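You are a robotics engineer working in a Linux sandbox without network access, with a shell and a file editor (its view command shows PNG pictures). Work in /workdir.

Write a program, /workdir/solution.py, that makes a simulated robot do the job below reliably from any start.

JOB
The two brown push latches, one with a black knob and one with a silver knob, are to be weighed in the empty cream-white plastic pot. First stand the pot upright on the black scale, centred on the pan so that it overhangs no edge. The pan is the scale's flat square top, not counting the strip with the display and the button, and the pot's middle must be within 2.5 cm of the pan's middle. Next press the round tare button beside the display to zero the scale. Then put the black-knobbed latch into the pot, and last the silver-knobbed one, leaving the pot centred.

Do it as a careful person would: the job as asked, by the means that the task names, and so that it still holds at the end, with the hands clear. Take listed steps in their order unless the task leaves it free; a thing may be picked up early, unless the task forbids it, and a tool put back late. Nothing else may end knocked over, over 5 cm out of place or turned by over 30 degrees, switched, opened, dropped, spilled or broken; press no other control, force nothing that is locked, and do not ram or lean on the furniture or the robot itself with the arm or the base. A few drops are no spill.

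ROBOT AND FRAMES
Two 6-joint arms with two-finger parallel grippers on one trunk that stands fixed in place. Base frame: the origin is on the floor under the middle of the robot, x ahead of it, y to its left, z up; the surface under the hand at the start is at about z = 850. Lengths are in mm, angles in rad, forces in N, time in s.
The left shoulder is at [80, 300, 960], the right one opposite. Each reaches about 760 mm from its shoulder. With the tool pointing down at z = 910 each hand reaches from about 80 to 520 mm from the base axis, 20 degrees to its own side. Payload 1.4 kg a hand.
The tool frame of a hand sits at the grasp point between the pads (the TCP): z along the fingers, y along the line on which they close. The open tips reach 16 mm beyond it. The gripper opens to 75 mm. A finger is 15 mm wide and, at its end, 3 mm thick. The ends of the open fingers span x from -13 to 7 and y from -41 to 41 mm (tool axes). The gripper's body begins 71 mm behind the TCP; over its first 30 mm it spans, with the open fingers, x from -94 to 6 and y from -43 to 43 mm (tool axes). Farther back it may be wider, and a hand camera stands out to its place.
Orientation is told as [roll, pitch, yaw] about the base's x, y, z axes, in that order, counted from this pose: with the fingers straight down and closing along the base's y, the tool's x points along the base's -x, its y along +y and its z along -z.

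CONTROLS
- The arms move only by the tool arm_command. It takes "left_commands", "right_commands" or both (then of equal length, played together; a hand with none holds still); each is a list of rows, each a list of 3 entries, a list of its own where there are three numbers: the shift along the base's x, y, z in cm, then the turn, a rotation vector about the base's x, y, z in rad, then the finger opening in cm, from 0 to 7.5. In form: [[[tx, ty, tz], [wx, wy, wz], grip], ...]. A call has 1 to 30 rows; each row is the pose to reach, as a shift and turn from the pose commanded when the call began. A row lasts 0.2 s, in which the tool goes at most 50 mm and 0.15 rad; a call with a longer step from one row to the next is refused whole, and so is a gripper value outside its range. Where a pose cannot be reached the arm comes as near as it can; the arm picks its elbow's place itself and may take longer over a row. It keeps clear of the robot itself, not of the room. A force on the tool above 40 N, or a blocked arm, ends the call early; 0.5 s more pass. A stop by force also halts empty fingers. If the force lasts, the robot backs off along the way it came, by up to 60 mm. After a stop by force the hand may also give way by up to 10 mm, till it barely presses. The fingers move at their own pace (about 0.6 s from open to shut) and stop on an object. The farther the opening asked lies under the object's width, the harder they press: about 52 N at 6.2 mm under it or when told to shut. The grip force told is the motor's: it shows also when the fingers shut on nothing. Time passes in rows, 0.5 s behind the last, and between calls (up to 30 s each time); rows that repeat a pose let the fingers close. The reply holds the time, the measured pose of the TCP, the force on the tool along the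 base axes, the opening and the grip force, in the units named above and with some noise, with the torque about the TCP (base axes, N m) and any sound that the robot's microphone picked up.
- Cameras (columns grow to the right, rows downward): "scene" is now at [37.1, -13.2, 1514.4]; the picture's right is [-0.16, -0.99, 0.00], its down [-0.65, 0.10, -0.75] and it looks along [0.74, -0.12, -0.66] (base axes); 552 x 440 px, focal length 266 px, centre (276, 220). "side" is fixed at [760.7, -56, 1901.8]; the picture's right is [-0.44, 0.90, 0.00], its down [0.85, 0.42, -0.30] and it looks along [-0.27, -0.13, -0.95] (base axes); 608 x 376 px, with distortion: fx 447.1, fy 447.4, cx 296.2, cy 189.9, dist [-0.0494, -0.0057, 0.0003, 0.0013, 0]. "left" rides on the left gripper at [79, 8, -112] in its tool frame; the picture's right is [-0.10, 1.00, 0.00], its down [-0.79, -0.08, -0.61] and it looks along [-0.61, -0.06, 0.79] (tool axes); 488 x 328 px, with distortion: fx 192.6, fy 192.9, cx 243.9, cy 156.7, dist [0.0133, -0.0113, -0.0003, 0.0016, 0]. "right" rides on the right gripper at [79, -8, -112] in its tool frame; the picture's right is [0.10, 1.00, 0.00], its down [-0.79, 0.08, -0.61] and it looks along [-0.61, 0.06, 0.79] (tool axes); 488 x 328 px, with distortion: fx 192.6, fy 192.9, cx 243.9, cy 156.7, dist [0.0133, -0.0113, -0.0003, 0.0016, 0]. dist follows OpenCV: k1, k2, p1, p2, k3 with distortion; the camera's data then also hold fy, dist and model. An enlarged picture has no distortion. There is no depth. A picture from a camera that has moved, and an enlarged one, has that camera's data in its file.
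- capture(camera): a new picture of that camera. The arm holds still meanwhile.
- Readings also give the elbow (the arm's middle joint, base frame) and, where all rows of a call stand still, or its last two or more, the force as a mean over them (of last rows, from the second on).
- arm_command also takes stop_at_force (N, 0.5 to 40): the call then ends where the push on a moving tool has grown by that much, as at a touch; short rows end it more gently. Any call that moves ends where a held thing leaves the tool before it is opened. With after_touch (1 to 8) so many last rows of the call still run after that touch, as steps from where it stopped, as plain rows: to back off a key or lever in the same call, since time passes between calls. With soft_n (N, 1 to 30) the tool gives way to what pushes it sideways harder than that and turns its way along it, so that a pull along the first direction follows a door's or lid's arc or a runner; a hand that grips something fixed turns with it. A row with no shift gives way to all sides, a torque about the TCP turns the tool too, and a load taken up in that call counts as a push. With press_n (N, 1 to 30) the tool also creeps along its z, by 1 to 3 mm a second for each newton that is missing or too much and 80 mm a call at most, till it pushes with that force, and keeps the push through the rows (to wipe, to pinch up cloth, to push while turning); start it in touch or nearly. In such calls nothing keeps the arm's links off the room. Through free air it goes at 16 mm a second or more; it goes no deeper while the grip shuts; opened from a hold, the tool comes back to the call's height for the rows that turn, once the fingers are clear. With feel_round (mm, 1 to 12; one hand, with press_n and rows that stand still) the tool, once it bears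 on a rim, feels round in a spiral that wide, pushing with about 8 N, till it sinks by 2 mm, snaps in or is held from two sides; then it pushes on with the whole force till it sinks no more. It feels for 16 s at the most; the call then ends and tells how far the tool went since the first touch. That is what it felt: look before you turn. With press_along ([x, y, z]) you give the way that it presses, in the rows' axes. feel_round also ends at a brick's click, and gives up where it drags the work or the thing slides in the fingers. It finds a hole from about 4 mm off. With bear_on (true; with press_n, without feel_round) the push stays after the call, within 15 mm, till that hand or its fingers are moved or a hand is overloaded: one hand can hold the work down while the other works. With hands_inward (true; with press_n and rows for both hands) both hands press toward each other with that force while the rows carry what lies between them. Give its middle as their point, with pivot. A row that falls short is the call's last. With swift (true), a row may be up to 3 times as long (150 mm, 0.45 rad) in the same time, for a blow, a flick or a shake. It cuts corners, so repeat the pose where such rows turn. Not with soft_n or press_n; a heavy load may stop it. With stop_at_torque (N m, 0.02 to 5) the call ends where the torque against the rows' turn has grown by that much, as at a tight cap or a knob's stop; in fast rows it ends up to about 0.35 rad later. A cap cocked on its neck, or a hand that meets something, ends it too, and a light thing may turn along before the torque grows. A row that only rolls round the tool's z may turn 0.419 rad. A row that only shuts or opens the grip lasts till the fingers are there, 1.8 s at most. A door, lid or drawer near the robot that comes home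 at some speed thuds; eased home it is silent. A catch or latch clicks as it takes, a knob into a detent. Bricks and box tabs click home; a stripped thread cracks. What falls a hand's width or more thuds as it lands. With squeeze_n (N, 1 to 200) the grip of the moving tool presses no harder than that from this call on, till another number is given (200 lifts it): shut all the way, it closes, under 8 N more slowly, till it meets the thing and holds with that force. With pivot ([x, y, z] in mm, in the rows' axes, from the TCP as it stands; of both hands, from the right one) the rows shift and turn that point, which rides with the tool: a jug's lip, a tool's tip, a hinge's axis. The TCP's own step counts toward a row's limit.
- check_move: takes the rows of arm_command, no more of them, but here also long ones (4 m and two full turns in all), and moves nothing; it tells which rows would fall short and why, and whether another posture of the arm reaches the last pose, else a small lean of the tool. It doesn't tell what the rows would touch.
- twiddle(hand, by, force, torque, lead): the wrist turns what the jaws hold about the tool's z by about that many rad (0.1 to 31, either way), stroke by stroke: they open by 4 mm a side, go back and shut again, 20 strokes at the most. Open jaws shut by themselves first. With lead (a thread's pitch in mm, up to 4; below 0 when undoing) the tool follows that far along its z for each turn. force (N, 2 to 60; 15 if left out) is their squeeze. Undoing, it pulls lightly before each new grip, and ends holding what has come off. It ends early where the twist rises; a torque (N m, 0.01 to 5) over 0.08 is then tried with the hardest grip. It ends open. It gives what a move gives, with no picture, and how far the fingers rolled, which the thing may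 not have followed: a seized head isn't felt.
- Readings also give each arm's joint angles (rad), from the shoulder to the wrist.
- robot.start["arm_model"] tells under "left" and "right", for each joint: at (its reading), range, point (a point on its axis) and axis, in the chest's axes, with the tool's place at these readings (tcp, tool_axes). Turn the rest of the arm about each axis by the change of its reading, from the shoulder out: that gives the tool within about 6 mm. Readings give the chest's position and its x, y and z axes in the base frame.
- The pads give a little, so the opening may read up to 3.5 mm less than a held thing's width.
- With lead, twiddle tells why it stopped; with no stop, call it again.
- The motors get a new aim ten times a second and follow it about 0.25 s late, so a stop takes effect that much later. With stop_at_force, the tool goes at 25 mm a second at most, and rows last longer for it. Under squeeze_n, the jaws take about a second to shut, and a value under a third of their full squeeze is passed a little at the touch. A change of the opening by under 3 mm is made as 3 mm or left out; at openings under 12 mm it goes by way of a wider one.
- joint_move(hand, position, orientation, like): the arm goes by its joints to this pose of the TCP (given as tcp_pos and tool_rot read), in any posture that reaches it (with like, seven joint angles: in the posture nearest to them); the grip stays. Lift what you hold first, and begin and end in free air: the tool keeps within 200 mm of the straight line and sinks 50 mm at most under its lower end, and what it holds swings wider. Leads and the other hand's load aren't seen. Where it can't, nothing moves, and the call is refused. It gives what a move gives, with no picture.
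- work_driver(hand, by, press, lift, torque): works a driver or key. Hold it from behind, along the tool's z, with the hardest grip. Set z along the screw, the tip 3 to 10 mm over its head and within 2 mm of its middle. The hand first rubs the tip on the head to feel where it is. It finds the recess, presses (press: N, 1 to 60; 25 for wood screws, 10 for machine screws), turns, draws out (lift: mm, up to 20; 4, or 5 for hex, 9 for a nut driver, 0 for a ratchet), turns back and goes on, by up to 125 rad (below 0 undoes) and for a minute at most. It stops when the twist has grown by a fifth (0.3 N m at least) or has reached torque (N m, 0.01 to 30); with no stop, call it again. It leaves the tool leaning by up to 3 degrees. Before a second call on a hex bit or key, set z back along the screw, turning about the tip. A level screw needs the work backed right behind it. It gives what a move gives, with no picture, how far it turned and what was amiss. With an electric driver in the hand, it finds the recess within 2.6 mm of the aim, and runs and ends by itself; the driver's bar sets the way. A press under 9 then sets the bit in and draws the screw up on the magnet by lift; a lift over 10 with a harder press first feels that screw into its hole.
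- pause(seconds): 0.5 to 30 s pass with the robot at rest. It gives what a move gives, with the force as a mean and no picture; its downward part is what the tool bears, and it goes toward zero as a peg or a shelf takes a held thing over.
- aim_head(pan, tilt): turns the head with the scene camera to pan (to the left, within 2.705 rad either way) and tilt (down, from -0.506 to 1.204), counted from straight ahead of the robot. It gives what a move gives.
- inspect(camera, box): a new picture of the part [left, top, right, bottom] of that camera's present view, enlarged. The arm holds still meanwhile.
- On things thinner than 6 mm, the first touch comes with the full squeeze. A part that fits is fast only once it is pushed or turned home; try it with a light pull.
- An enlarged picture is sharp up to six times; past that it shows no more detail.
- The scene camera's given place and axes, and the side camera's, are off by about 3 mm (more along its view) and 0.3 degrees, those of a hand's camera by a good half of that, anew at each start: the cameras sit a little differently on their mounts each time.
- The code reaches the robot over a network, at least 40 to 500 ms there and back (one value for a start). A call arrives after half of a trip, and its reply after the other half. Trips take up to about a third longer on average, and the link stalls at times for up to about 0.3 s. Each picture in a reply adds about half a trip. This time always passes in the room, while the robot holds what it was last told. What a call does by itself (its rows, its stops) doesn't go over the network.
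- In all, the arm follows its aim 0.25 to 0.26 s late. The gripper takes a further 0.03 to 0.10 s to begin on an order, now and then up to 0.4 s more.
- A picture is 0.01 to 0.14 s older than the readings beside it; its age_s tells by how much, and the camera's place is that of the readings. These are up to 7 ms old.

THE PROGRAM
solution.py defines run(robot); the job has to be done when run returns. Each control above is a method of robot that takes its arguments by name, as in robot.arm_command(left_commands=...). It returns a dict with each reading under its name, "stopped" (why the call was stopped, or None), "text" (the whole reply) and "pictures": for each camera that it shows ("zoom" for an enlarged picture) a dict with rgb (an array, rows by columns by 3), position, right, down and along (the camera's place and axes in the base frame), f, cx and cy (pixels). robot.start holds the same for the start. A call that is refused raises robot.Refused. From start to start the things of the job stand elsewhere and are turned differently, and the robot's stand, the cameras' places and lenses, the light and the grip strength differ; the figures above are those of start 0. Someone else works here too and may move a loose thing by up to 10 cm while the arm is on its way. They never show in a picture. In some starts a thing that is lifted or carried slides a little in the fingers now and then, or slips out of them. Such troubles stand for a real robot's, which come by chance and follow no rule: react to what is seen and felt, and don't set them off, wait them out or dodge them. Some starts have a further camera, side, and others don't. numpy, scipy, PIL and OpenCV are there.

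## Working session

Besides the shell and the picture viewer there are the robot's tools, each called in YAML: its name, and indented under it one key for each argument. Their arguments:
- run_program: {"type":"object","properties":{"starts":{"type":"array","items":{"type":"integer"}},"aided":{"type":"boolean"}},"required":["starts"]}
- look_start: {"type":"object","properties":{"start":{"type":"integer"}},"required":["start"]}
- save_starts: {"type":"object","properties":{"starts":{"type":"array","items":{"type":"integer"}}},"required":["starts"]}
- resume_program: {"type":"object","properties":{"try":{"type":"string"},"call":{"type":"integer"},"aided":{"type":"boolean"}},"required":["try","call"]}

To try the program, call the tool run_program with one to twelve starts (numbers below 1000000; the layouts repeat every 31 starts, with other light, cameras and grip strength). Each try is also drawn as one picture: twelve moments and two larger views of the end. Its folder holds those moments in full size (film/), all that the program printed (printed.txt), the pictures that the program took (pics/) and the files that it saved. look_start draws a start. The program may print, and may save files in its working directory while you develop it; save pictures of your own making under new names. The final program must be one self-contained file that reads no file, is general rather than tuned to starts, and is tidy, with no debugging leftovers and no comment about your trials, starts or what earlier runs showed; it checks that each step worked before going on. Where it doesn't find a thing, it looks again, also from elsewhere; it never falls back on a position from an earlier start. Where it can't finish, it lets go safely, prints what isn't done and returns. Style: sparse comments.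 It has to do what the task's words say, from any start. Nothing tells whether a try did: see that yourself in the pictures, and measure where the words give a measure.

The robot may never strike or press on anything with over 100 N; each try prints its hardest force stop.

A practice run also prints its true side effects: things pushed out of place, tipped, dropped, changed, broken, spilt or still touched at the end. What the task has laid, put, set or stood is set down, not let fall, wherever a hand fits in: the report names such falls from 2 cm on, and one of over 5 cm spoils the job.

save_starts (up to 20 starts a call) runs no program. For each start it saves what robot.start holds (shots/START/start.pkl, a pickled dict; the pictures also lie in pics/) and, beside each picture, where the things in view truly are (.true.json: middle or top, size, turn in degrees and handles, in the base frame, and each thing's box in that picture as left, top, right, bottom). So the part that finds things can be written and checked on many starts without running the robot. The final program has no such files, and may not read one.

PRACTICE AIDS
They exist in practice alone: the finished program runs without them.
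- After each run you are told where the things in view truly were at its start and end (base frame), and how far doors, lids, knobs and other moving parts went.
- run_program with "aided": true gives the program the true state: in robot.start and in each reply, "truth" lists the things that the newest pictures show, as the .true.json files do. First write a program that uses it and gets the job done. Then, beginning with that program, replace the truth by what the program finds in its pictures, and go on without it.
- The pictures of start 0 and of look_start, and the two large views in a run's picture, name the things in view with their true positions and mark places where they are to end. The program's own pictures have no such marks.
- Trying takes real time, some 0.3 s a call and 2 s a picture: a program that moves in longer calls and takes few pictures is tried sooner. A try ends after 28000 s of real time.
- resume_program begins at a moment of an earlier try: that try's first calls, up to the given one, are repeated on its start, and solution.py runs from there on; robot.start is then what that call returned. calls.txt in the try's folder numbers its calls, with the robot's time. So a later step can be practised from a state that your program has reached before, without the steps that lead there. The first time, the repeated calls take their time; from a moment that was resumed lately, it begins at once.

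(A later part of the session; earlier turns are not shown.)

```bash
cd /workdir && cat src/p1_head.py src/p2_vision.py
```

```text
"""Weigh two push latches in a pot: pot on the scale, tare, black knob in, silver knob in.

The head camera maps the bench and finds the things. A hand finds its own true pose by
matching its camera against that map. Lengths are in mm, angles in rad.
"""
import copy
import itertools
from collections import namedtuple

import cv2
import numpy as np
from scipy import ndimage
from scipy.linalg import block_diag
from scipy.optimize import least_squares
from scipy.spatial.transform import Rotation

BENCH_Z = 850.0
PAN_Z = BENCH_Z + 18
POT_R, POT_INNER_R, POT_H, POT_FLOOR = 49.0, 46.0, 100.0, 5.0
# Places on the scale, from the middle of its foot; its x points away from the display.
SCALE_HALF = np.array([109.6, 84.6])
PAN = np.array([18.0, 0.0, 18.0])
BUTTON = np.array([-86.0, -55.0, 21.0])
DISPLAY = np.array([-86.0, 0.0, 18.0])
X, Y, Z = np.eye(3)
FINGERS_DOWN = np.diag([-1.0, 1.0, -1.0])
FULL_OPENING, STRAIGHTEST_ELBOW, LOOKOUT_Z = 75.0, 0.5, 1060.0
JOINT_SLACK = np.array([3, 12, 7, 5, 6, 3.5]) / 1000
NO_LOAD = np.zeros((0, 3))
TIP_CLEARANCE, WALL_CLEARANCE, RELEASE_WIDENING, PRESS_DEPTH, CLUTTER_H = 2.5, 5.5, 8, 7.5, 55


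class Setback(Exception):
    """An attempt has not worked."""


class Stopped(Setback):
    """A move has ended early."""


class Unseen(Setback):
    """A thing was not found."""


# ---------------------------------------------------------------- geometry

def turn(vector):
    return cv2.Rodrigues(np.asarray(vector, float))[0]


def turn_vector(matrix):
    return Rotation.from_matrix(matrix).as_rotvec()


def norm(v):
    return np.linalg.norm(v, axis=-1)


class Pose:
    def __init__(self, p=(0, 0, 0), R=np.eye(3)):
        self.p, self.R = np.array(p, float), R

    def __call__(self, points):
        return np.asarray(points) @ self.R.T + self.p

    def __matmul__(self, other):
        return Pose(self(other.p), self.R @ other.R)

    def inverse(self):
        return Pose(-self.p @ self.R, self.R.T)

    def shifted(self, shift):
        return Pose(self.p + shift, self.R)

    def nudged(self, step):
        """Shifted by step[:3] and turned about its own origin by step[3:]."""
        return Pose(self.p + step[:3], turn(step[3:]) @ self.R)

    def step_to(self, other):
        return np.r_[other.p - self.p, turn_vector(other.R @ self.R.T)]


def circle(radius, z, count=24, centre=(0, 0)):
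    a = np.arange(count) * 2 * np.pi / count
    return np.c_[centre[0] + radius * np.cos(a), centre[1] + radius * np.sin(a), np.full(count, z)]


def lattice(*axes):
    return np.array(list(itertools.product(*axes)), float)


def outward(count):
    """The whole numbers from 0 out to that count on both sides."""
    return np.array(sorted(range(-count, count + 1), key=abs))


def rounded_box(half, radius, z):
    arc = circle(radius, z, 16, half - radius)[:5]
    return np.concatenate([arc * signs for signs in lattice((-1, 1), (-1, 1), (1,))])


def chamfered_box(half, chamfer):
    return np.concatenate([lattice((-1, 1), (-1, 1), (-1, 1)) * (half - chamfer * (1 - axis)) for axis in (X, Y, Z)])


SCALE_TOP = rounded_box(SCALE_HALF, 21, 17.5)
POT_SOLID = np.r_[circle(43.3, 0, 48), circle(48.3, 5, 48), circle(POT_R, POT_H, 48)]
# The latch's origin is the middle of its body; x points to the bolt and z to the knob.
BODY_HALF = np.array([31.0, 16.4, 7.5])
KNOB, KNOB_R = np.array([-8.0, 0.0, 15.0]), 12.5
LATCH_SOLIDS = {
    'body': chamfered_box(BODY_HALF, 2.3),
    'knob': np.concatenate([circle(r, z, 16, KNOB) for r, z in ((KNOB_R, 8.5), (KNOB_R, 21.7), (9, 25.7))]),
    'bolt': lattice((31, 40), (-7, 7), (-4.4, 2.7)),
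}
LATCH_POINTS = np.concatenate([*LATCH_SOLIDS.values(), lattice(np.linspace(-20, 20, 5), (-17, 17), (-6, 6))])
# How a latch can lie: upright, on either side, on its knob, propped on its knob, on its end.
LATCH_RESTS = [turn(v) for v in (0 * X, X * np.pi / 2, -X * np.pi / 2, X * np.pi, Y * -np.pi / 2)]
LATCH_RESTS += [turn(v) @ turn(X * np.pi) for v in (Y * 0.5, X * 0.95, X * -0.95)]

# A finger in the tool frame: z, the x of its slanted edge, its thickness.
FINGER = np.array([[-70, -94, 23.5], [-54, -92, 22.6], [-49, -75, 21.8], [-42, -60, 19.6],
                   [-33, -47, 16.2], [-18, -33, 10.3], [-3, -20, 6.2], [16, -6, 2.8]])
FINGER_BACK, FINGER_TIP = 7.0, 16.0
PAD, PRESSING_CORNER = np.array([-2.0, 0.0, 9.0]), np.array([5.0, 0.0, FINGER_TIP])
HOUSING = np.r_[lattice(np.linspace(-96, 8, 5), np.linspace(-45, 45, 5), (-71, -103)),
                circle(30, -140, 8, (-44, 0)), circle(35, -190, 8, (-44, 0)),
                lattice(np.linspace(0, 70, 5), (-10, 10), (-119,)),
                lattice((74, 90, 106), (-22, 0, 22), (-108, -141))]


def finger_slices(opening, spacing):
    """Points of the fingers, by finger and by cross-section."""
    z = np.arange(FINGER_TIP, -71, -spacing)
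    slant, thick = (np.interp(z, FINGER[:, 0], FINGER[:, k]) for k in (1, 2))
    return np.array([[np.c_[slant + share * (FINGER_BACK - slant), side * (opening / 2 + out * thick), z]
                      for share in (0, 0.25, 0.5, 0.75, 1) for out in (0, 1)] for side in (-1, 1)]).swapaxes(1, 2)


def finger_points(opening, spacing=3.0):
    return finger_slices(opening, spacing).reshape(-1, 3)


def hand_points(opening, spacing=3.0):
    return np.r_[finger_points(opening, spacing), HOUSING]

# ---------------------------------------------------------------- pictures

def blur(image, sigma):
    return cv2.GaussianBlur(image, (0, 0), sigma)


def soft_step(value, width):
    return 0.5 + 0.5 * np.tanh(value / width)


def disc(radius):
    return cv2.getStructuringElement(cv2.MORPH_ELLIPSE, (2 * radius + 1, 2 * radius + 1))


def lookup(image, uv):
    u, v = np.moveaxis(np.float32(uv).reshape(len(uv), -1, 2), -1, 0)
    values = cv2.remap(image, u, v, cv2.INTER_LINEAR, borderMode=cv2.BORDER_REPLICATE)
    return values.reshape(uv.shape[:-1] + image.shape[2:])


def best_match(scores):
    row, column = np.unravel_index(scores.argmax(), scores.shape)
    return scores[row, column], row, column


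def peaks(scores, spacing, least):
    """Rows and columns of the local maxima, the highest first."""
    places = np.argwhere((scores == cv2.dilate(scores, disc(spacing))) & (scores > least))
    return sorted(places, key=lambda place: -scores[tuple(place)])


def camera_pose(picture):
    axes = np.column_stack([picture['right'], picture['down'], picture['along']])
    return Pose(picture['position'], Rotation.from_matrix(axes).as_matrix())


class View:
    """A picture without lens distortion, and the pose of its camera."""

    def __init__(self, picture, pose=None):
        self.pose = pose or camera_pose(picture)
        self.f, self.centre = picture['f'], np.array([picture['cx'], picture['cy']])
        rgb = np.ascontiguousarray(picture['rgb'])
        if picture.get('dist') is not None:
            lens, plain = (np.array([[self.f, 0, self.centre[0]], [0, fy, self.centre[1]], [0, 0, 1]])
                           for fy in (picture['fy'], self.f))
            rgb = cv2.undistort(rgb, lens, np.asarray(picture['dist'], float), None, plain)
        self.rgb = rgb.astype(np.float32) + 6
        self.size = np.array(rgb.shape[1::-1])
        self.usable = np.pad(np.ones(self.size[::-1] - 6, np.float32), 3)

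    def project(self, points, pose=None):
        local = (pose or self.pose).inverse()(points)
        return self.centre + self.f * local[..., :2] / np.maximum(local[..., 2:], 1.0)

    def rays(self, uv):
        return np.concatenate([(uv - self.centre) / self.f, np.ones_like(uv[..., :1])], -1) @ self.pose.R.T

    def on_level(self, uv, z):
        rays = self.rays(np.asarray(uv, float))
        return self.pose.p + rays * (z - self.pose.p[2]) / np.minimum(rays[..., 2:], -1e-3)

    def within(self, uv):
        return lookup(self.usable, uv) > 0.5

    def hide(self, solid):
        """Leaves out the part of the picture that a convex solid covers."""
        hull = cv2.convexHull(np.int32(self.project(solid)))
        cv2.fillConvexPoly(self.usable, hull, 0)
        cv2.polylines(self.usable, [hull], True, 0, 7)

    def pixels_per_mm(self, point):
        return self.f / max(self.pose.inverse()(point)[2], 20.0)

    def flatten(self, plane, half, step=1.0):
        """The picture laid onto a plane's x (rows) and y (columns), and where it has content."""
        x, y = np.meshgrid(*(np.arange(-h, h + step / 2, step) for h in half), indexing='ij')
        uv = self.project(plane(np.stack([x, y, 0 * x], -1)))
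        return lookup(self.rgb, uv), self.within(uv)


def wood_colour(rgb, valid=True):
    r, g, b = np.moveaxis(rgb, -1, 0)
    likely = valid & (r > 1.35 * b) & (r < 3 * b) & (r > 1.1 * g) & (r < 1.55 * g) & (r > 70)
    return np.median(rgb[likely] if likely.sum() > 200 else rgb.reshape(-1, 3), axis=0)


def shades(rgb, wood):
    """How much lighter and how much greyer than the wood each pixel is."""
    ratio = np.log(blur(rgb, 0.8) / wood)
    return ratio.mean(-1), ratio[..., 2] + 2 * ratio[..., 1] - 3 * ratio[..., 0]


def wooden(light, grey):
    """Where the shades are those of wood; glare makes it lighter and greyer together."""
    return (light > -0.7) & (grey > -0.4) & (grey < 0.39 + 1.2 * np.maximum(light, 0))


# ---------------------------------------------------------------- fitting shapes to edges

def outline(view, pose, solid, spacing, sign=0):
    """Samples of a convex solid's outline: its own points, outward image normals, contrast sign."""
    uv = view.project(pose(solid))
    order = cv2.convexHull(uv.astype(np.float32), returnPoints=False).ravel()
    order = np.r_[order, order[0]]
    sides = np.diff(uv[order], axis=0)
    run = np.r_[0, np.cumsum(norm(sides))]
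    at = np.arange(0.5, run[-1], spacing * view.pixels_per_mm(pose.p))
    side = np.searchsorted(run, at) - 1
    points = np.column_stack([np.interp(at, run, solid[order, k]) for k in range(3)])
    normals = sides[side][:, ::-1] * (1, -1) / norm(sides[side])[:, None]
    return np.c_[points, normals, np.full(len(at), sign)]


def covered(view, pose, solid, points):
    hull = cv2.convexHull(view.project(pose(solid)).astype(np.float32))
    return np.array([cv2.pointPolygonTest(hull, tuple(map(float, uv)), True) > -1.5
                     for uv in view.project(points)], bool)


def fit_edges(view, edges, pose, freedom, reaches, contrast=0.04):
    """Moves a shape onto the picture's edges. Gives its pose and the share of edges that were met."""
    freedom = np.maximum(freedom, 1e-6)
    start, step = pose, np.zeros(6)
    scale = view.pixels_per_mm(pose.p)
    image = blur(view.rgb, max(0.6, 0.35 * scale))
    tolerance = max(0.8 * scale, 0.8)
    for reach in reaches:
        samples = edges(view, pose)
        samples = samples[view.within(view.project(pose(samples[:, :3])))]
        if len(samples) < 12:
            return pose, 0.0
        points, normals, signs = samples[:, :3], samples[:, 3:5], samples[:, 5:]
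        uv = view.project(pose(points))
        span = max(reach * scale, 2.5)
        offsets = np.arange(-span, span + 0.25, 0.5)
        probe = uv[:, None] + normals[:, None] * offsets[:, None]
        gap = normals[:, None] * max(0.6 * scale, 0.8)
        inner, outer = lookup(image, probe - gap), lookup(image, probe + gap)
        change = (inner - outer) / (inner + outer).mean(1, keepdims=True) * 2
        light = change.mean(-1)
        tint = 1.5 * norm(change - light[..., None])
        strength = np.where(signs == 0, np.hypot(light, tint), np.maximum(signs * light, 0))
        peak = (strength * np.exp(-0.7 * (offsets / span) ** 2)).argmax(1)
        weights = strength ** 3 * (np.abs(offsets - offsets[peak][:, None]) <= tolerance) + 1e-12
        found = (uv * normals).sum(1) + (weights * offsets).sum(1) / weights.sum(1)
        seen = np.clip(strength[np.arange(len(peak)), peak] / contrast - 0.5, 0, 1)

        def misses(trial):
            return (view.project(start.nudged(trial)(points)) * normals).sum(1) - found

        step = least_squares(lambda s: np.r_[seen * misses(s) / max(span / 4, tolerance / 2), s / freedom],
                             step, x_scale=freedom, loss='cauchy', max_nfev=12).x
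        pose = start.nudged(step)
    return pose, float(np.mean(seen * (np.abs(misses(step)) < tolerance)))


def sweep(view, edges, poses, shifts, contrast):
    """The poses, each at the shift where its outline lies best along the picture's edges; the best first."""
    sigma = max(view.pixels_per_mm(poses[0].p), 1.0)
    slopes = np.dstack(np.gradient(blur(np.log(view.rgb.mean(-1)), sigma))[::-1]) * 2.5 * sigma / contrast
    trials = []
    for pose in poses:
        samples = edges(view, pose)
        uv = view.project(pose(samples[:, :3]) + shifts[:, None])
        slope, seen = lookup(slopes, uv), view.within(uv)
        across, whole = (slope * samples[:, 3:5]).sum(-1) ** 2, (slope ** 2).sum(-1)
        scores = (seen * (2 * across - whole) / (whole + 1)).sum(1) / (seen.sum(1) + 30) - norm(shifts) / 500
        trials.append((scores.max(), pose.shifted(shifts[scores.argmax()])))
    return [pose for _, pose in sorted(trials, key=lambda trial: -trial[0])]


def track(view, shape, poses, shifts, freedom):
    """The best fit of a shape that is expected at the first pose but may be at any, moved by any shift."""
    starts = poses[:1] + sweep(view, shape.edges, poses, shifts, shape.contrast)[:5]
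    fits = [fit_edges(view, shape.edges, start, freedom, (4, 3, 2, 1.5), 0.08) for start in starts]
    return max(fits, key=lambda fit: fit[1] - norm(poses[0].step_to(fit[0]) / (400, 400, 400, 12, 12, 12)))


def lying(shift, yaw):
    return np.array([shift, shift, 0, 0, 0, yaw])


def scale_edges(view, pose):
    return outline(view, pose, SCALE_TOP, 5)


def pot_edges(view, pose):
    wall = outline(view, pose, POT_SOLID, 6)
    eye = pose.inverse()(view.pose.p) - POT_H * Z
    if eye[2] < 0.25 * norm(eye):
        return wall
    return np.r_[wall[wall[:, 2] < POT_H - 3],
                 outline(view, pose, circle(POT_R, POT_H, 48), 5, 1),
                 outline(view, pose, circle(POT_INNER_R, POT_H, 48), 5, -1)]


def latch_order(view, pose):
    """The latch's parts from the farthest to the nearest."""
    eye = pose.inverse()(view.pose.p)
    depth = {'body': 0, 'knob': eye[2] - BODY_HALF[2], 'bolt': eye[0] - BODY_HALF[0]}
    return sorted(depth, key=depth.get)


def latch_edges(view, pose):
    order, samples = latch_order(view, pose), []
    for k, name in enumerate(order):
        part = outline(view, pose, LATCH_SOLIDS[name], 2)
        for nearer in order[k + 1:]:
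            part = part[~covered(view, pose, LATCH_SOLIDS[nearer], pose(part[:, :3]))]
        samples.append(part)
    return np.concatenate(samples)


# ---------------------------------------------------------------- the things

Shape = namedtuple('Shape', 'name edges points contrast freedom')
POT = Shape('pot', pot_edges, POT_SOLID, 0.06, [5, 5, 3, 0, 0, 0])
LATCH = Shape('latch', latch_edges, LATCH_POINTS, 0.2, [4, 4, 2, 0, 0, 0.08])
SCALE = Shape('scale', scale_edges, SCALE_TOP, 0.2, lying(4, 0.02))
Latch = namedtuple('Latch', 'pose score knob_light')


def judge_latch(view, pose, met):
    """Scores a fit by its edges and its brown body, and tells how much lighter than that the knob is."""
    labels, scale = np.zeros(view.usable.shape, np.uint8), view.pixels_per_mm(pose.p)
    for name in latch_order(view, pose):
        hull = cv2.convexHull(np.int32(view.project(pose(LATCH_SOLIDS[name])).round()))
        cv2.fillConvexPoly(labels, hull, 1 + list(LATCH_SOLIDS).index(name))
    body, knob = labels == 1, labels == 2
    margin = (cv2.dilate(labels, disc(max(2, round(5 * scale)))) > 0) & (labels == 0)
    if not body.any():
        return Latch(pose, 0.0, np.nan)
    light, grey = shades(view.rgb, wood_colour(view.rgb))
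    brown = soft_step(-0.3 - light, 0.15) * soft_step(0.55 - grey, 0.15)
    knob_light = np.percentile(light[knob], 70) - np.median(light[body]) if knob.sum() > 60 * scale ** 2 else np.nan
    return Latch(pose, met * (1 + brown[body].mean() - brown[margin].mean()) / 2, knob_light)


def resting_latch(place, floor, rest, yaw):
    R = turn(Z * yaw) @ rest
    return Pose([place[0], place[1], floor - (LATCH_POINTS @ R[2]).min()], R)


def find_latch(view, place, floor):
    """The latch near a place: upright if that explains the picture, else in whichever way it lies."""
    fits, span = [], np.arange(-25, 26, 2.5)
    for rests, freedom in ((LATCH_RESTS[:1], lying(5, 0.15)), (LATCH_RESTS[1:], [5, 5, 0, 0.04, 0.04, 0.15])):
        poses = [resting_latch(place, floor, rest, yaw) for rest in rests for yaw in np.radians(np.arange(0, 360, 10))]
        for start in sweep(view, latch_edges, poses, lattice(span, span, (0,)), LATCH.contrast)[:3 + 2 * len(rests)]:
            fits.append(judge_latch(view, *fit_edges(view, latch_edges, start, freedom, (3, 2, 1.5), 0.08)))
        best = max(fits, key=lambda fit: fit.score + 0.07 * (fit.pose.R[2, 2] > 0.99))
        if best.score > 0.66:
            break
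    return best


def latch_holds(held, opening):
    """The ways in which flat pads this far apart can hold the latch, starting from its pose in the tool's frame."""
    if abs(held.R[1, 2]) > 0.7:
        return [held]
    spins = 0.17 * outward(7) if opening < 29 else [np.arctan(-held.R[1, 0] / held.R[1, 1])]
    poses = [held @ Pose(KNOB, turn(Z * spin)) @ Pose(-KNOB) for spin in spins]
    return [pose.shifted(-Y * pose(KNOB)[1]) for pose in poses]


def pot_holds(held):
    """The same for the pot, which hinges on the fingers' tips once it has slid down to them."""
    hinge = np.cross(held.R[:, 2], Y)
    return [Pose(PAD, turn(hinge * angle)) @ Pose(-PAD) @ held for angle in 0.08 * outward(3)]


def find_hold(view, shape, held, opening):
    """How a thing sits in the fingers, where it may have slid and swung; the view is in the tool's frame."""
    holds = latch_holds(held, opening) if shape is LATCH else pot_holds(held)
    poses = [Pose(PAD, turn(Y * swing)) @ Pose(-PAD) @ hold for swing in 0.13 * outward(4) for hold in holds]
    shifts = lattice(np.arange(-20, 26, 2.5), (0,), np.arange(-10, 26, 2.5))
    wobble = 0.08 if len(holds) > 1 else 0.04
    pose, met = track(view, shape, poses, shifts, [3, 2, 3, wobble, 0.08, wobble])
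    if shape is POT:
        pose.R = turn(np.cross(held.R[:, 2], pose.R[:, 2])) @ held.R
    return pose, met


def rim_match(image, valid):
    """Score and place of the best thin bright ring of the pot's size, at 1 mm a pixel."""
    light = blur(np.log(image[..., 1] + image[..., 2]), 0.7)
    ridge = np.minimum(cv2.morphologyEx(light, cv2.MORPH_TOPHAT, disc(4)) / 0.08, 1) * valid
    radius = np.hypot(*np.mgrid[-56:57, -56:57])
    ring, inside = np.abs(radius - (POT_R + POT_INNER_R) / 2) < 1.3, (radius > 37) & (radius < 43)
    kernel = (ring / ring.sum() - inside / inside.sum()).astype(np.float32)
    return best_match(cv2.filter2D(ridge.astype(np.float32), -1, kernel))


def find_pot(view, place, floor):
    """The pot near a place: standing on the floor's level, else leaning on something."""
    leans = [[0 * Z], [lean * d for lean in (0.16, 0.32) for d in circle(1, 0, 8)]]
    best = (None, 0.0)
    for group, freedom in zip(leans, (lying(6, 0), [6, 6, 6, 0.1, 0.1, 0])):
        trials = []
        for lean in group:
            foot = floor if not lean.any() else BENCH_Z + POT_R * norm(lean)
            rim = Pose([place[0], place[1], foot + POT_H], turn(lean))
            score, row, column = rim_match(*view.flatten(rim, (110, 110)))
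            trials.append((score, rim @ Pose([row - 110, column - 110, -POT_H])))
        for _, pose in sorted(trials, key=lambda t: -t[0])[:3]:
            best = max(best, fit_edges(view, pot_edges, pose, freedom, (5, 3, 2, 1.5)), key=lambda f: f[1])
        if best[1] > 0.7:
            break
    return best


def facing_right_way(view, scale):
    """The scale's pose, turned by half a turn if the lettered button shows at the other end."""
    def lettering(pose):
        patch = np.log(view.flatten(pose @ Pose(BUTTON), (7, 7), 0.5)[0].mean(-1))
        return (np.percentile(patch, 95) - np.percentile(patch, 30)) * (2 + pose.R[0, 0])

    return max((scale, scale @ Pose(R=turn(Z * np.pi))), key=lettering)


def display_ink(view, scale):
    """The display's dark strokes, upright, from 0 to 1; None where they cannot be made out."""
    image, valid = view.flatten(scale @ Pose(DISPLAY, turn(Z * np.pi)), (10.5, 28), 0.35)
    light = blur(np.log(image.mean(-1)), 1.0)
    ink = cv2.morphologyEx(light, cv2.MORPH_BLACKHAT, disc(8))
    strongest = np.percentile(ink, 97)
    if not valid.all() or strongest < max(0.06, 5 * np.median(ink)):
        return None
    return np.minimum(ink / strongest, 1)


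def ink_change(before, after):
    """How much two pictures of the display differ at most, from 0 to 1."""
    _, row, column = best_match(cv2.matchTemplate(np.pad(after, 5), before, cv2.TM_CCORR))
    after = np.pad(after, 5)[row:row + before.shape[0], column:column + before.shape[1]]
    return np.abs(blur(after - before, 2)).max()


# ---------------------------------------------------------------- the bench

def grain(image, mask, fine, coarse):
    mask = mask.astype(np.float32)
    fine, coarse = (blur(image * mask, sigma) / (blur(mask, sigma) + 1e-3) for sigma in (fine, coarse))
    return (fine - coarse) * mask


def match_patches(first, second, usable, half, reach):
    """Where patches of the first image lie in the second, and how firmly in each direction."""
    second = np.pad(second, reach)
    sources, targets, firmness = [], [], []
    for v, u in itertools.product(*(range(half, n - half, 12) for n in first.shape)):
        patch = np.s_[v - half:v + half + 1, u - half:u + half + 1]
        if usable[patch].mean() < 0.75:
            continue
        around = second[v - half:v + half + 1 + 2 * reach, u - half:u + half + 1 + 2 * reach]
        scores = cv2.matchTemplate(around, first[patch], cv2.TM_CCOEFF_NORMED)
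        score, j, i = best_match(scores)
        if score < 0.5 or min(i, j) == 0 or max(i, j) == 2 * reach:
            continue
        s = scores[j - 1:j + 2, i - 1:i + 2].astype(float)
        cross = (s[0, 2] + s[2, 0] - s[0, 0] - s[2, 2]) / 4
        bend = np.array([[2 * score - s[1, 0] - s[1, 2], cross], [cross, 2 * score - s[0, 1] - s[2, 1]]])
        if np.linalg.eigvalsh(bend)[0] < 1e-3:
            continue
        fraction = np.linalg.solve(bend, [s[1, 2] - s[1, 0], s[2, 1] - s[0, 1]]) / 2
        if np.abs(fraction).max() < 1.5:
            sources.append((u, v))
            targets.append(fraction + (u + i - reach, v + j - reach))
            firmness.append(np.linalg.cholesky(bend / 0.1).T)
    return np.array(sources), np.array(targets), np.array(firmness)


class Bench:
    """The bench top seen from above, at 1 mm a pixel, pieced together from several views."""
    MIDDLE, HALF = np.array([590.0, -50.0, BENCH_Z]), np.array([350, 700])

    def __init__(self, views):
        self.views = views
        self.rgb, self.valid = self.layer(BENCH_Z)
        self.colour = wood_colour(self.rgb, self.valid)
        light, self.grey = shades(self.rgb, self.colour)
        plain = self.valid & wooden(light, self.grey)
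        around = cv2.resize(ndimage.median_filter(np.where(plain, light, 0)[::8, ::8], 19), light.shape[::-1])
        self.light = light - around
        bare = (plain & (self.light > -0.35)).astype(np.uint8)
        self.bare = cv2.morphologyEx(bare, cv2.MORPH_CLOSE, disc(5))
        self.texture = np.log(self.rgb.mean(-1))
        parts = ndimage.label(cv2.morphologyEx(self.bare[::4, ::4], cv2.MORPH_OPEN, np.ones((5, 33), np.uint8)))[0]
        largest = parts == np.bincount(parts[parts > 0], minlength=2).argmax()
        hull = cv2.convexHull(np.int32(4 * np.argwhere(largest)[:, ::-1]))
        self.top = cv2.erode(cv2.fillConvexPoly(np.zeros_like(bare), hull, 1), disc(12))

    def layer(self, z):
        rgb, valid = np.ones((*(2 * self.HALF + 1), 3), np.float32), False
        for view in self.views:
            image, inside = view.flatten(Pose([*self.MIDDLE[:2], z]), self.HALF)
            rgb[inside], valid = image[inside], valid | inside
        return rgb, valid

    def place(self, row, column, z=BENCH_Z):
        return np.r_[self.MIDDLE[:2] - self.HALF + (row, column), z]

    @classmethod
    def pixel(cls, points):
        return (points[..., :2] - cls.MIDDLE[:2] + cls.HALF)[..., ::-1]

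    def pot_guess(self, floor):
        return self.place(*rim_match(*self.layer(floor + POT_H))[1:], floor)

    def scale_guesses(self):
        """Poses of the patches of the scale's size that are not wood, the likeliest first."""
        rgb, valid = self.layer(PAN_Z - 4)
        other = np.where(valid, soft_step(shades(rgb, self.colour)[1] - 0.45, 0.15), 1)[::4, ::4]
        grid = 4 * np.moveaxis(np.mgrid[-42:43, -42:43], 0, -1)
        yaws, scores = np.radians(np.arange(-90, 90, 5)), []
        for yaw in yaws:
            beyond = (np.abs(grid @ turn(Z * yaw)[:2, :2]) - SCALE_HALF).max(-1)
            inside, round_it = (beyond < -3) & (beyond > -40), (beyond > 5) & (beyond < 24)
            scores.append(cv2.filter2D(np.float32(other), -1, inside / inside.sum() - round_it / round_it.sum()))
        return [Pose(self.place(4 * row, 4 * column), turn(Z * yaws[np.argmax(scores, 0)[row, column]]))
                for row, column in peaks(np.max(scores, 0), 15, 0.25)[:4]]

    def latch_guesses(self):
        """Middles of the brown patches of about a latch's size, the likeliest first."""
        brown = (self.valid & (self.light < -0.35) & (self.grey < 0.58) & (self.grey > -0.4)).astype(np.uint8)
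        brown = cv2.morphologyEx(brown, cv2.MORPH_OPEN, disc(3)).astype(np.float32)
        amount = blur(brown * self.top, 15) - blur(brown, 45)
        return [self.place(*peak) for peak in peaks(amount, 25, 0.1)[:8]]

    def clutter(self, solids):
        """Distance from the dark things on the bench other than these."""
        dark = np.uint8((self.light < -0.3) & (self.grey > 0.5)) & self.top
        for solid in solids:
            uv = self.views[0].project(np.r_[solid, solid * (1, 1, 0) + BENCH_Z * Z])
            shadow = self.pixel(self.views[0].on_level(uv, BENCH_Z))
            cv2.fillConvexPoly(dark, cv2.convexHull(np.int32(shadow)), 0)
        return cv2.distanceTransform(1 - cv2.morphologyEx(dark, cv2.MORPH_OPEN, disc(6)), cv2.DIST_L2, 3)

    def locate(self, view, tool):
        """Matches a hand camera's picture with the wood's grain.

        Gives the step from the believed to the true tool pose and its covariance, or None.
        """
        mount = tool.inverse() @ view.pose
        wood = cv2.morphologyEx(np.uint8(wooden(*shades(view.rgb, wood_colour(view.rgb)))), cv2.MORPH_CLOSE, disc(3))
        wood, texture = cv2.erode(wood, disc(2)) > 0, np.log(view.rgb.mean(-1))
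        bare = cv2.erode(self.bare, disc(3)).astype(np.float32)
        uv = np.stack(np.meshgrid(*map(np.arange, view.size)), -1)
        step, spread = np.zeros(6), np.array([20, 20, 20, 0.2, 0.2, 0.2])
        for reach, half, fine, coarse in ((22, 22, 1.5, 6), (8, 18, 1.2, 5), (4, 14, 1, 4), (3, 14, 1, 4)):
            view.pose = tool.nudged(step) @ mount
            ground = view.on_level(uv, BENCH_Z)
            pixels = self.pixel(ground)
            known = (lookup(bare, pixels) > 0.9) & (norm(ground - view.pose.p) < 520)
            seen, mapped, firmness = match_patches(
                grain(texture, wood, fine, coarse), grain(lookup(self.texture, pixels), known, fine, coarse),
                wood & known, half, reach)
            if len(seen) < 12:
                break
            points = view.on_level(mapped, BENCH_Z)

            def misses(trial):
                off = view.project(points, tool.nudged(trial) @ mount) - seen
                return np.r_[np.einsum('nij,nj->ni', firmness, off).ravel(), trial / spread]

            for slack in (reach / 3, 0.5):
                fit = least_squares(misses, step, loss='cauchy', f_scale=slack, x_scale=spread, max_nfev=20)
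                step = fit.x
        view.pose = tool @ mount
        if len(seen) < 25:
            return None
        agreeing = np.repeat(norm(fit.fun[:-6].reshape(-1, 2)) < 0.7, 2)
        if agreeing.mean() < 0.55 or agreeing.sum() < 44:
            return None
        slopes = fit.jac[:-6][agreeing]
        return step, np.linalg.inv(slopes.T @ slopes / 4 + np.diag(spread ** -2.0))
```

```bash
cd /workdir && cat src/p3_arm.py
```

```text
# ---------------------------------------------------------------- the arms

def tool_axes(heading, pitch, roll=0.0):
    """Fingers down, leant by pitch toward the heading, then rolled."""
    return turn(Z * heading) @ turn(-Y * pitch) @ turn(Z * roll) @ FINGERS_DOWN


def read_pose(reply, name):
    return Pose(reply[name + '_tcp_pos'], Rotation.from_euler('xyz', reply[name + '_tool_rot']).as_matrix() @ FINGERS_DOWN)


Posture = namedtuple('Posture', 'p R jacobian joints')


class Chain:
    """An arm's kinematics, with a running estimate of how the true hand differs from the readings."""
    # Spread of: joint offsets, sag of the three lifting joints, offsets in the tool's and the base's axes.
    ERROR_SPREAD = np.r_[[0.01] * 3, [0.04] * 3, [0.008] * 3, [2] * 3, [0.004] * 3, [5] * 3, [0.005] * 3]
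    LOCAL_SPREAD = np.r_[[1.5] * 3, [0.008] * 3]

    def __init__(self, start, name):
        model = {key: np.array(value, float) for key, value in start['arm_model'][name].items()}
        chest = Pose(start['chest position'], np.array(start['chest axes']).T)
        self.used = norm(model['axis']) > 0.5
        self.at, self.points = model['at'][self.used], chest(model['point'][self.used])
        self.axes = model['axis'][self.used] @ chest.R.T / norm(model['axis'][self.used])[:, None]
        self.low, self.high = model['range'][self.used].T
        self.tool = chest @ Pose(model['tcp'], Rotation.from_matrix(model['tool_axes'].T).as_matrix())
        self.fixes, self.weights, self.local = [], np.zeros(len(self.ERROR_SPREAD)), None

    def read(self, q):
        """The postures that the readings would tell at these rows of joint angles."""
        R, shift, joints, axes = np.tile(np.eye(3), (len(q), 1, 1)), 0, [], []
        for point, axis, angle in zip(self.points, self.axes, (q - self.at).T):
            joints.append(R @ point + shift)
            axes.append(R @ axis)
            R = R @ Rotation.from_rotvec(np.outer(angle, axis)).as_matrix()
            shift = joints[-1] - R @ point
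        p, joints, axes = R @ self.tool.p + shift, np.array(joints), np.array(axes)
        jacobian = np.concatenate([np.cross(axes, p - joints), axes], -1).transpose(1, 2, 0)
        return Posture(p, R @ self.tool.R, jacobian, joints.swapaxes(0, 1))

    @staticmethod
    def error_basis(posture):
        lever = posture.jacobian[:, 2:3, 1:4] / 400
        in_tool = np.zeros_like(posture.jacobian)
        in_tool[:, :3, :3] = in_tool[:, 3:, 3:] = posture.R
        return np.concatenate([posture.jacobian, posture.jacobian[..., 1:4] * lever, in_tool,
                               np.broadcast_to(np.eye(6), in_tool.shape)], -1)

    def likeness(self, q):
        return np.exp(-(norm(q[:, None] - [fix[0] for fix in self.fixes]) / 0.6) ** 2)

    def true(self, q):
        posture = self.read(q)
        if not self.fixes:
            return posture
        error = self.error_basis(posture) @ self.weights + self.likeness(q) @ self.local
        return posture._replace(p=posture.p + error[:, :3], R=Rotation.from_rotvec(error[:, 3:]).as_matrix() @ posture.R)

    def learn(self, q, true_pose, covariance):
        """Takes in one measured hand pose; the newest counts most."""
        self.fixes.append((q, self.pose(q, self.read).step_to(true_pose), covariance))
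        angles, errors, noise = (np.array(column) for column in zip(*self.fixes))
        basis = self.error_basis(self.read(angles)).reshape(-1, len(self.weights))
        age = np.diag([0.5] * (len(angles) - 1) + [0.05])
        spread = ((basis * self.ERROR_SPREAD ** 2) @ basis.T + block_diag(*noise)
                  + np.kron(self.likeness(angles) + age, np.diag(self.LOCAL_SPREAD ** 2)))
        pull = np.linalg.solve(spread, errors.ravel())
        self.weights = self.ERROR_SPREAD ** 2 * (pull @ basis)
        self.local = pull.reshape(-1, 6) * self.LOCAL_SPREAD ** 2

    def pose(self, q, model=None):
        posture = (model or self.true)(q[None])
        return Pose(posture.p[0], posture.R[0])

    def solve(self, poses, firmness=200.0):
        """Joint angles for each true pose, and by how much they miss; firmness weighs the turn."""
        p, R = np.array([pose.p for pose in poses]), np.array([pose.R for pose in poses])
        q = np.tile([0, 0.6, 1.4, 0.6, np.pi / 2, 0], (len(p), 1))
        q[:, 0] = np.arctan2(*(p - self.points[0]).T[1::-1])
        low, high = self.low + 0.04, self.high - 0.04
        low[2] = STRAIGHTEST_ELBOW
        weight = np.r_[1, 1, 1, [firmness] * 3]
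        for _ in range(16):
            posture = self.true(q)
            miss = np.c_[p - posture.p, Rotation.from_matrix(R @ posture.R.swapaxes(1, 2)).as_rotvec()] * weight
            free = np.ones_like(q)
            for _ in range(2):
                slopes = (posture.jacobian * weight[:, None] * free[:, None]).swapaxes(1, 2)
                step = np.linalg.solve(slopes @ slopes.swapaxes(1, 2) + 20 * np.eye(6), slopes @ miss[..., None])[..., 0]
                free = free * ~(((q <= low) & (step < 0)) | ((q >= high) & (step > 0)))
            q = np.clip(q + step / np.maximum(np.abs(step).max(1, keepdims=True) / 0.5, 1), low, high)
        return q, norm(miss)

    def strain(self, poses):
        """How awkward each pose is; infinite where it is out of reach."""
        q, miss = self.solve(poses)
        room = np.minimum(q - self.low, self.high - q)
        cost = (40 * np.maximum(0.25 - room, 0) ** 2).sum(1) + 12 * np.maximum(0.9 - q[:, 2], 0) ** 2
        return np.where(miss < 5, cost + 4 * miss + 0.5 * (q[:, 4] - np.pi / 2) ** 2 + 0.1 * q[:, 5] ** 2, np.inf)


class Arm:
    """One arm and its hand. Poses are true ones, in the frame of the bench's map."""

    def __init__(self, robot, name):
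        self.robot, self.name, self.chain = robot, name, Chain(robot.start, name)
        self.mount = read_pose(robot.start, name).inverse() @ camera_pose(robot.start['pictures'][name])
        self.grip, self.load, self.lead, self.clicked = FULL_OPENING, NO_LOAD, np.zeros(6), False
        self.note(robot.start)
        side = 1 if name == 'left' else -1
        self.home = Pose([200, side * 560, LOOKOUT_Z], tool_axes(side * 1.0, 0.4))

    def note(self, reply):
        self.opening, self.stopped = reply[self.name + '_opening'], reply.get('stopped')
        self.q = np.array(reply[self.name + '_joint angles'])[self.chain.used]
        self.clicked |= 'click' in str(reply.get('heard'))

    @property
    def pose(self):
        return self.chain.pose(self.q)

    @property
    def holding(self):
        return self.grip == 0 and self.opening > 1.2

    def heading(self, place):
        return np.arctan2(*(place - self.chain.points[0])[1::-1])

    def angles(self, pose, firmness=60):
        return self.chain.solve([pose], firmness)[0][0]

    def send(self, steps, **options):
        rows = [[(step[:3] / 10).tolist(), step[3:].tolist(), self.grip / 10] for step in steps]
        try:
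            self.note(self.robot.arm_command(**{self.name + '_commands': rows}, **options))
        except self.robot.Refused as refusal:
            raise Setback(f'a move was refused: {refusal}')
        if self.stopped:
            raise Stopped(f'the {self.name} arm was stopped: {self.stopped}')

    def follow(self, q, pace, **options):
        """Goes through the rows of joint angles, by pace mm a row at most, leading each joint by its slack."""
        q, leads = np.r_[self.q[None], q], [self.lead]
        for step in np.diff(q, axis=0):
            self.lead = np.where(np.abs(step) > 0.002, np.sign(step) * JOINT_SLACK, self.lead)
            leads.append(self.lead)
        posture = self.chain.read(q + leads)
        poses = [Pose(p, R) for p, R in zip(posture.p, posture.R)]
        aims = [poses[0]]
        for before, after in zip(poses, poses[1:]):
            step = before.step_to(after)
            count = int(max(norm(step[:3]) / pace, norm(step[3:]) / min(0.12, pace / 200))) + 1
            aims += [before.nudged(step * k / count) for k in range(1, count + 1)]
        for k in range(0, len(aims) - 1, 28):
            steps = [aims[k].step_to(aim) for aim in aims[k + 1:k + 29]]
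            self.send(steps + steps[-1:], **options)

    def swing(self, pose):
        """Goes there by the joints."""
        self.follow(np.linspace(self.q, self.angles(pose), 14)[1:], 40)

    def go(self, pose, pace=12, **options):
        """Goes there in a straight line."""
        self.follow(self.angles(pose)[None], pace, **options)

    def rise(self, pose):
        """The soft joints may fall short, so this takes a second go if need be."""
        self.go(pose)
        if self.pose.p[2] < pose.p[2] - 5:
            self.go(pose)

    def lower(self, pose, **options):
        """Comes down in stages, each of which corrects the one before."""
        aim = self.chain.pose(self.angles(pose))
        for height, above, aside in ((14, 3, 9), (5, 2, 5), (0, 1, 1.5), (0, 1.5, 2), (0, 3, 3), (0, 4, 4)):
            left = self.pose.p - aim.p
            if left[2] > height + above or norm(left[:2]) > aside:
                self.go(aim.shifted(Z * min(height, left[2])), 8, **options)

    def resting(self, pose, level):
        """The pose as near as the arm comes to it, raised or lowered so that the load ends at that level."""
        pose = self.chain.pose(self.angles(pose))
        return pose.shifted(Z * (level - pose(self.load)[:, 2].min()))

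    def withdraw(self):
        """Goes straight up until the hand and its load are higher than anything on the bench."""
        short = PAN_Z + POT_H + 20 - self.body(self.q[None])[..., 2].min()
        if short > 0:
            self.rise(self.pose.shifted(Z * short))

    def set_grip(self, opening, **options):
        self.grip = float(np.clip(opening, 0, FULL_OPENING))
        self.send([np.zeros(6)] * 3, **options)

    def let_go(self, widening):
        self.load = NO_LOAD
        self.set_grip(self.opening + widening)

    def look(self, bench):
        """A picture from the hand, which also corrects the hand's pose where the bench's grain shows."""
        view = View(self.robot.capture(camera=self.name)['pictures'][self.name], self.pose @ self.mount)
        for finger in finger_slices(self.opening, 9):
            for piece in zip(finger, finger[1:]):
                view.hide(self.pose(np.concatenate(piece)))
        fix = bench.locate(view, self.pose)
        if fix:
            self.chain.learn(self.q, self.pose.nudged(fix[0]), fix[1])
            view.pose = self.pose @ self.mount
        return view

    def lookout(self, heading, distance):
        """A pose high over the bench for looking at what lies at that distance from the shoulder."""
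        place = self.chain.points[0] + turn(Z * heading) @ X * np.clip(distance - 90, 260, 430)
        return Pose([place[0], place[1], LOOKOUT_Z], tool_axes(heading, 0.25))

    def body(self, q):
        """Points of the hand, its load and the forearm at each row of joint angles."""
        posture = self.chain.true(q)
        hand = np.r_[hand_points(self.opening, 9), self.load] @ posture.R.swapaxes(1, 2) + posture.p[:, None]
        share = np.linspace(0, 1, 8)[:, None]
        forearm = posture.joints[:, 2:3] * share + posture.joints[:, 3:4] * (1 - share) - 38 * Z
        return np.concatenate([hand, forearm], 1)

    def travel(self, goal, room, level=False):
        """Goes to a pose by the shortest way that keeps clear of everything in the room.

        A level way runs in straight lines and slowly, for a load that has to stay upright.
        """
        start, lifts = self.pose, (0, 20, 45, 80, 120, 170)
        ups, downs = ([pose.shifted(Z * lift) for lift in lifts] for pose in (start, goal))
        climbs, descents = (self.chain.solve(poses, 60)[0] for poses in (ups, downs))

        def way(up, down):
            across = np.linspace(climbs[up], descents[down], 16)
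            if level:
                span = ups[up].step_to(downs[down])
                across = self.chain.solve([ups[up].nudged(span * s) for s in np.linspace(0, 1, 16)], 60)[0]
            return [leg for leg in (climbs[1:up + 1], across[1:], descents[:down][::-1]) if len(leg)]

        def cost(legs):
            q = np.concatenate([self.q[None], *legs])
            gaps, places = room.clearance(self.body(q)).min(1), self.chain.true(q).p
            wanted = np.minimum(gaps[0] + 0.3 * norm(places - places[0]), gaps[-1] + 0.3 * norm(places - places[-1]))
            lack = np.minimum(wanted - 1, 12 if level else 22) - gaps
            return 200 * max(lack.max(), 0) + norm(np.diff(places, axis=0)).sum() + 40 * len(legs)

        for leg in min((way(*choice) for choice in itertools.product(range(len(lifts)), repeat=2)), key=cost):
            for part in np.array_split(leg, 1 + level * len(leg) // 6):
                self.follow(part, 20 if len(self.load) else 40)
```

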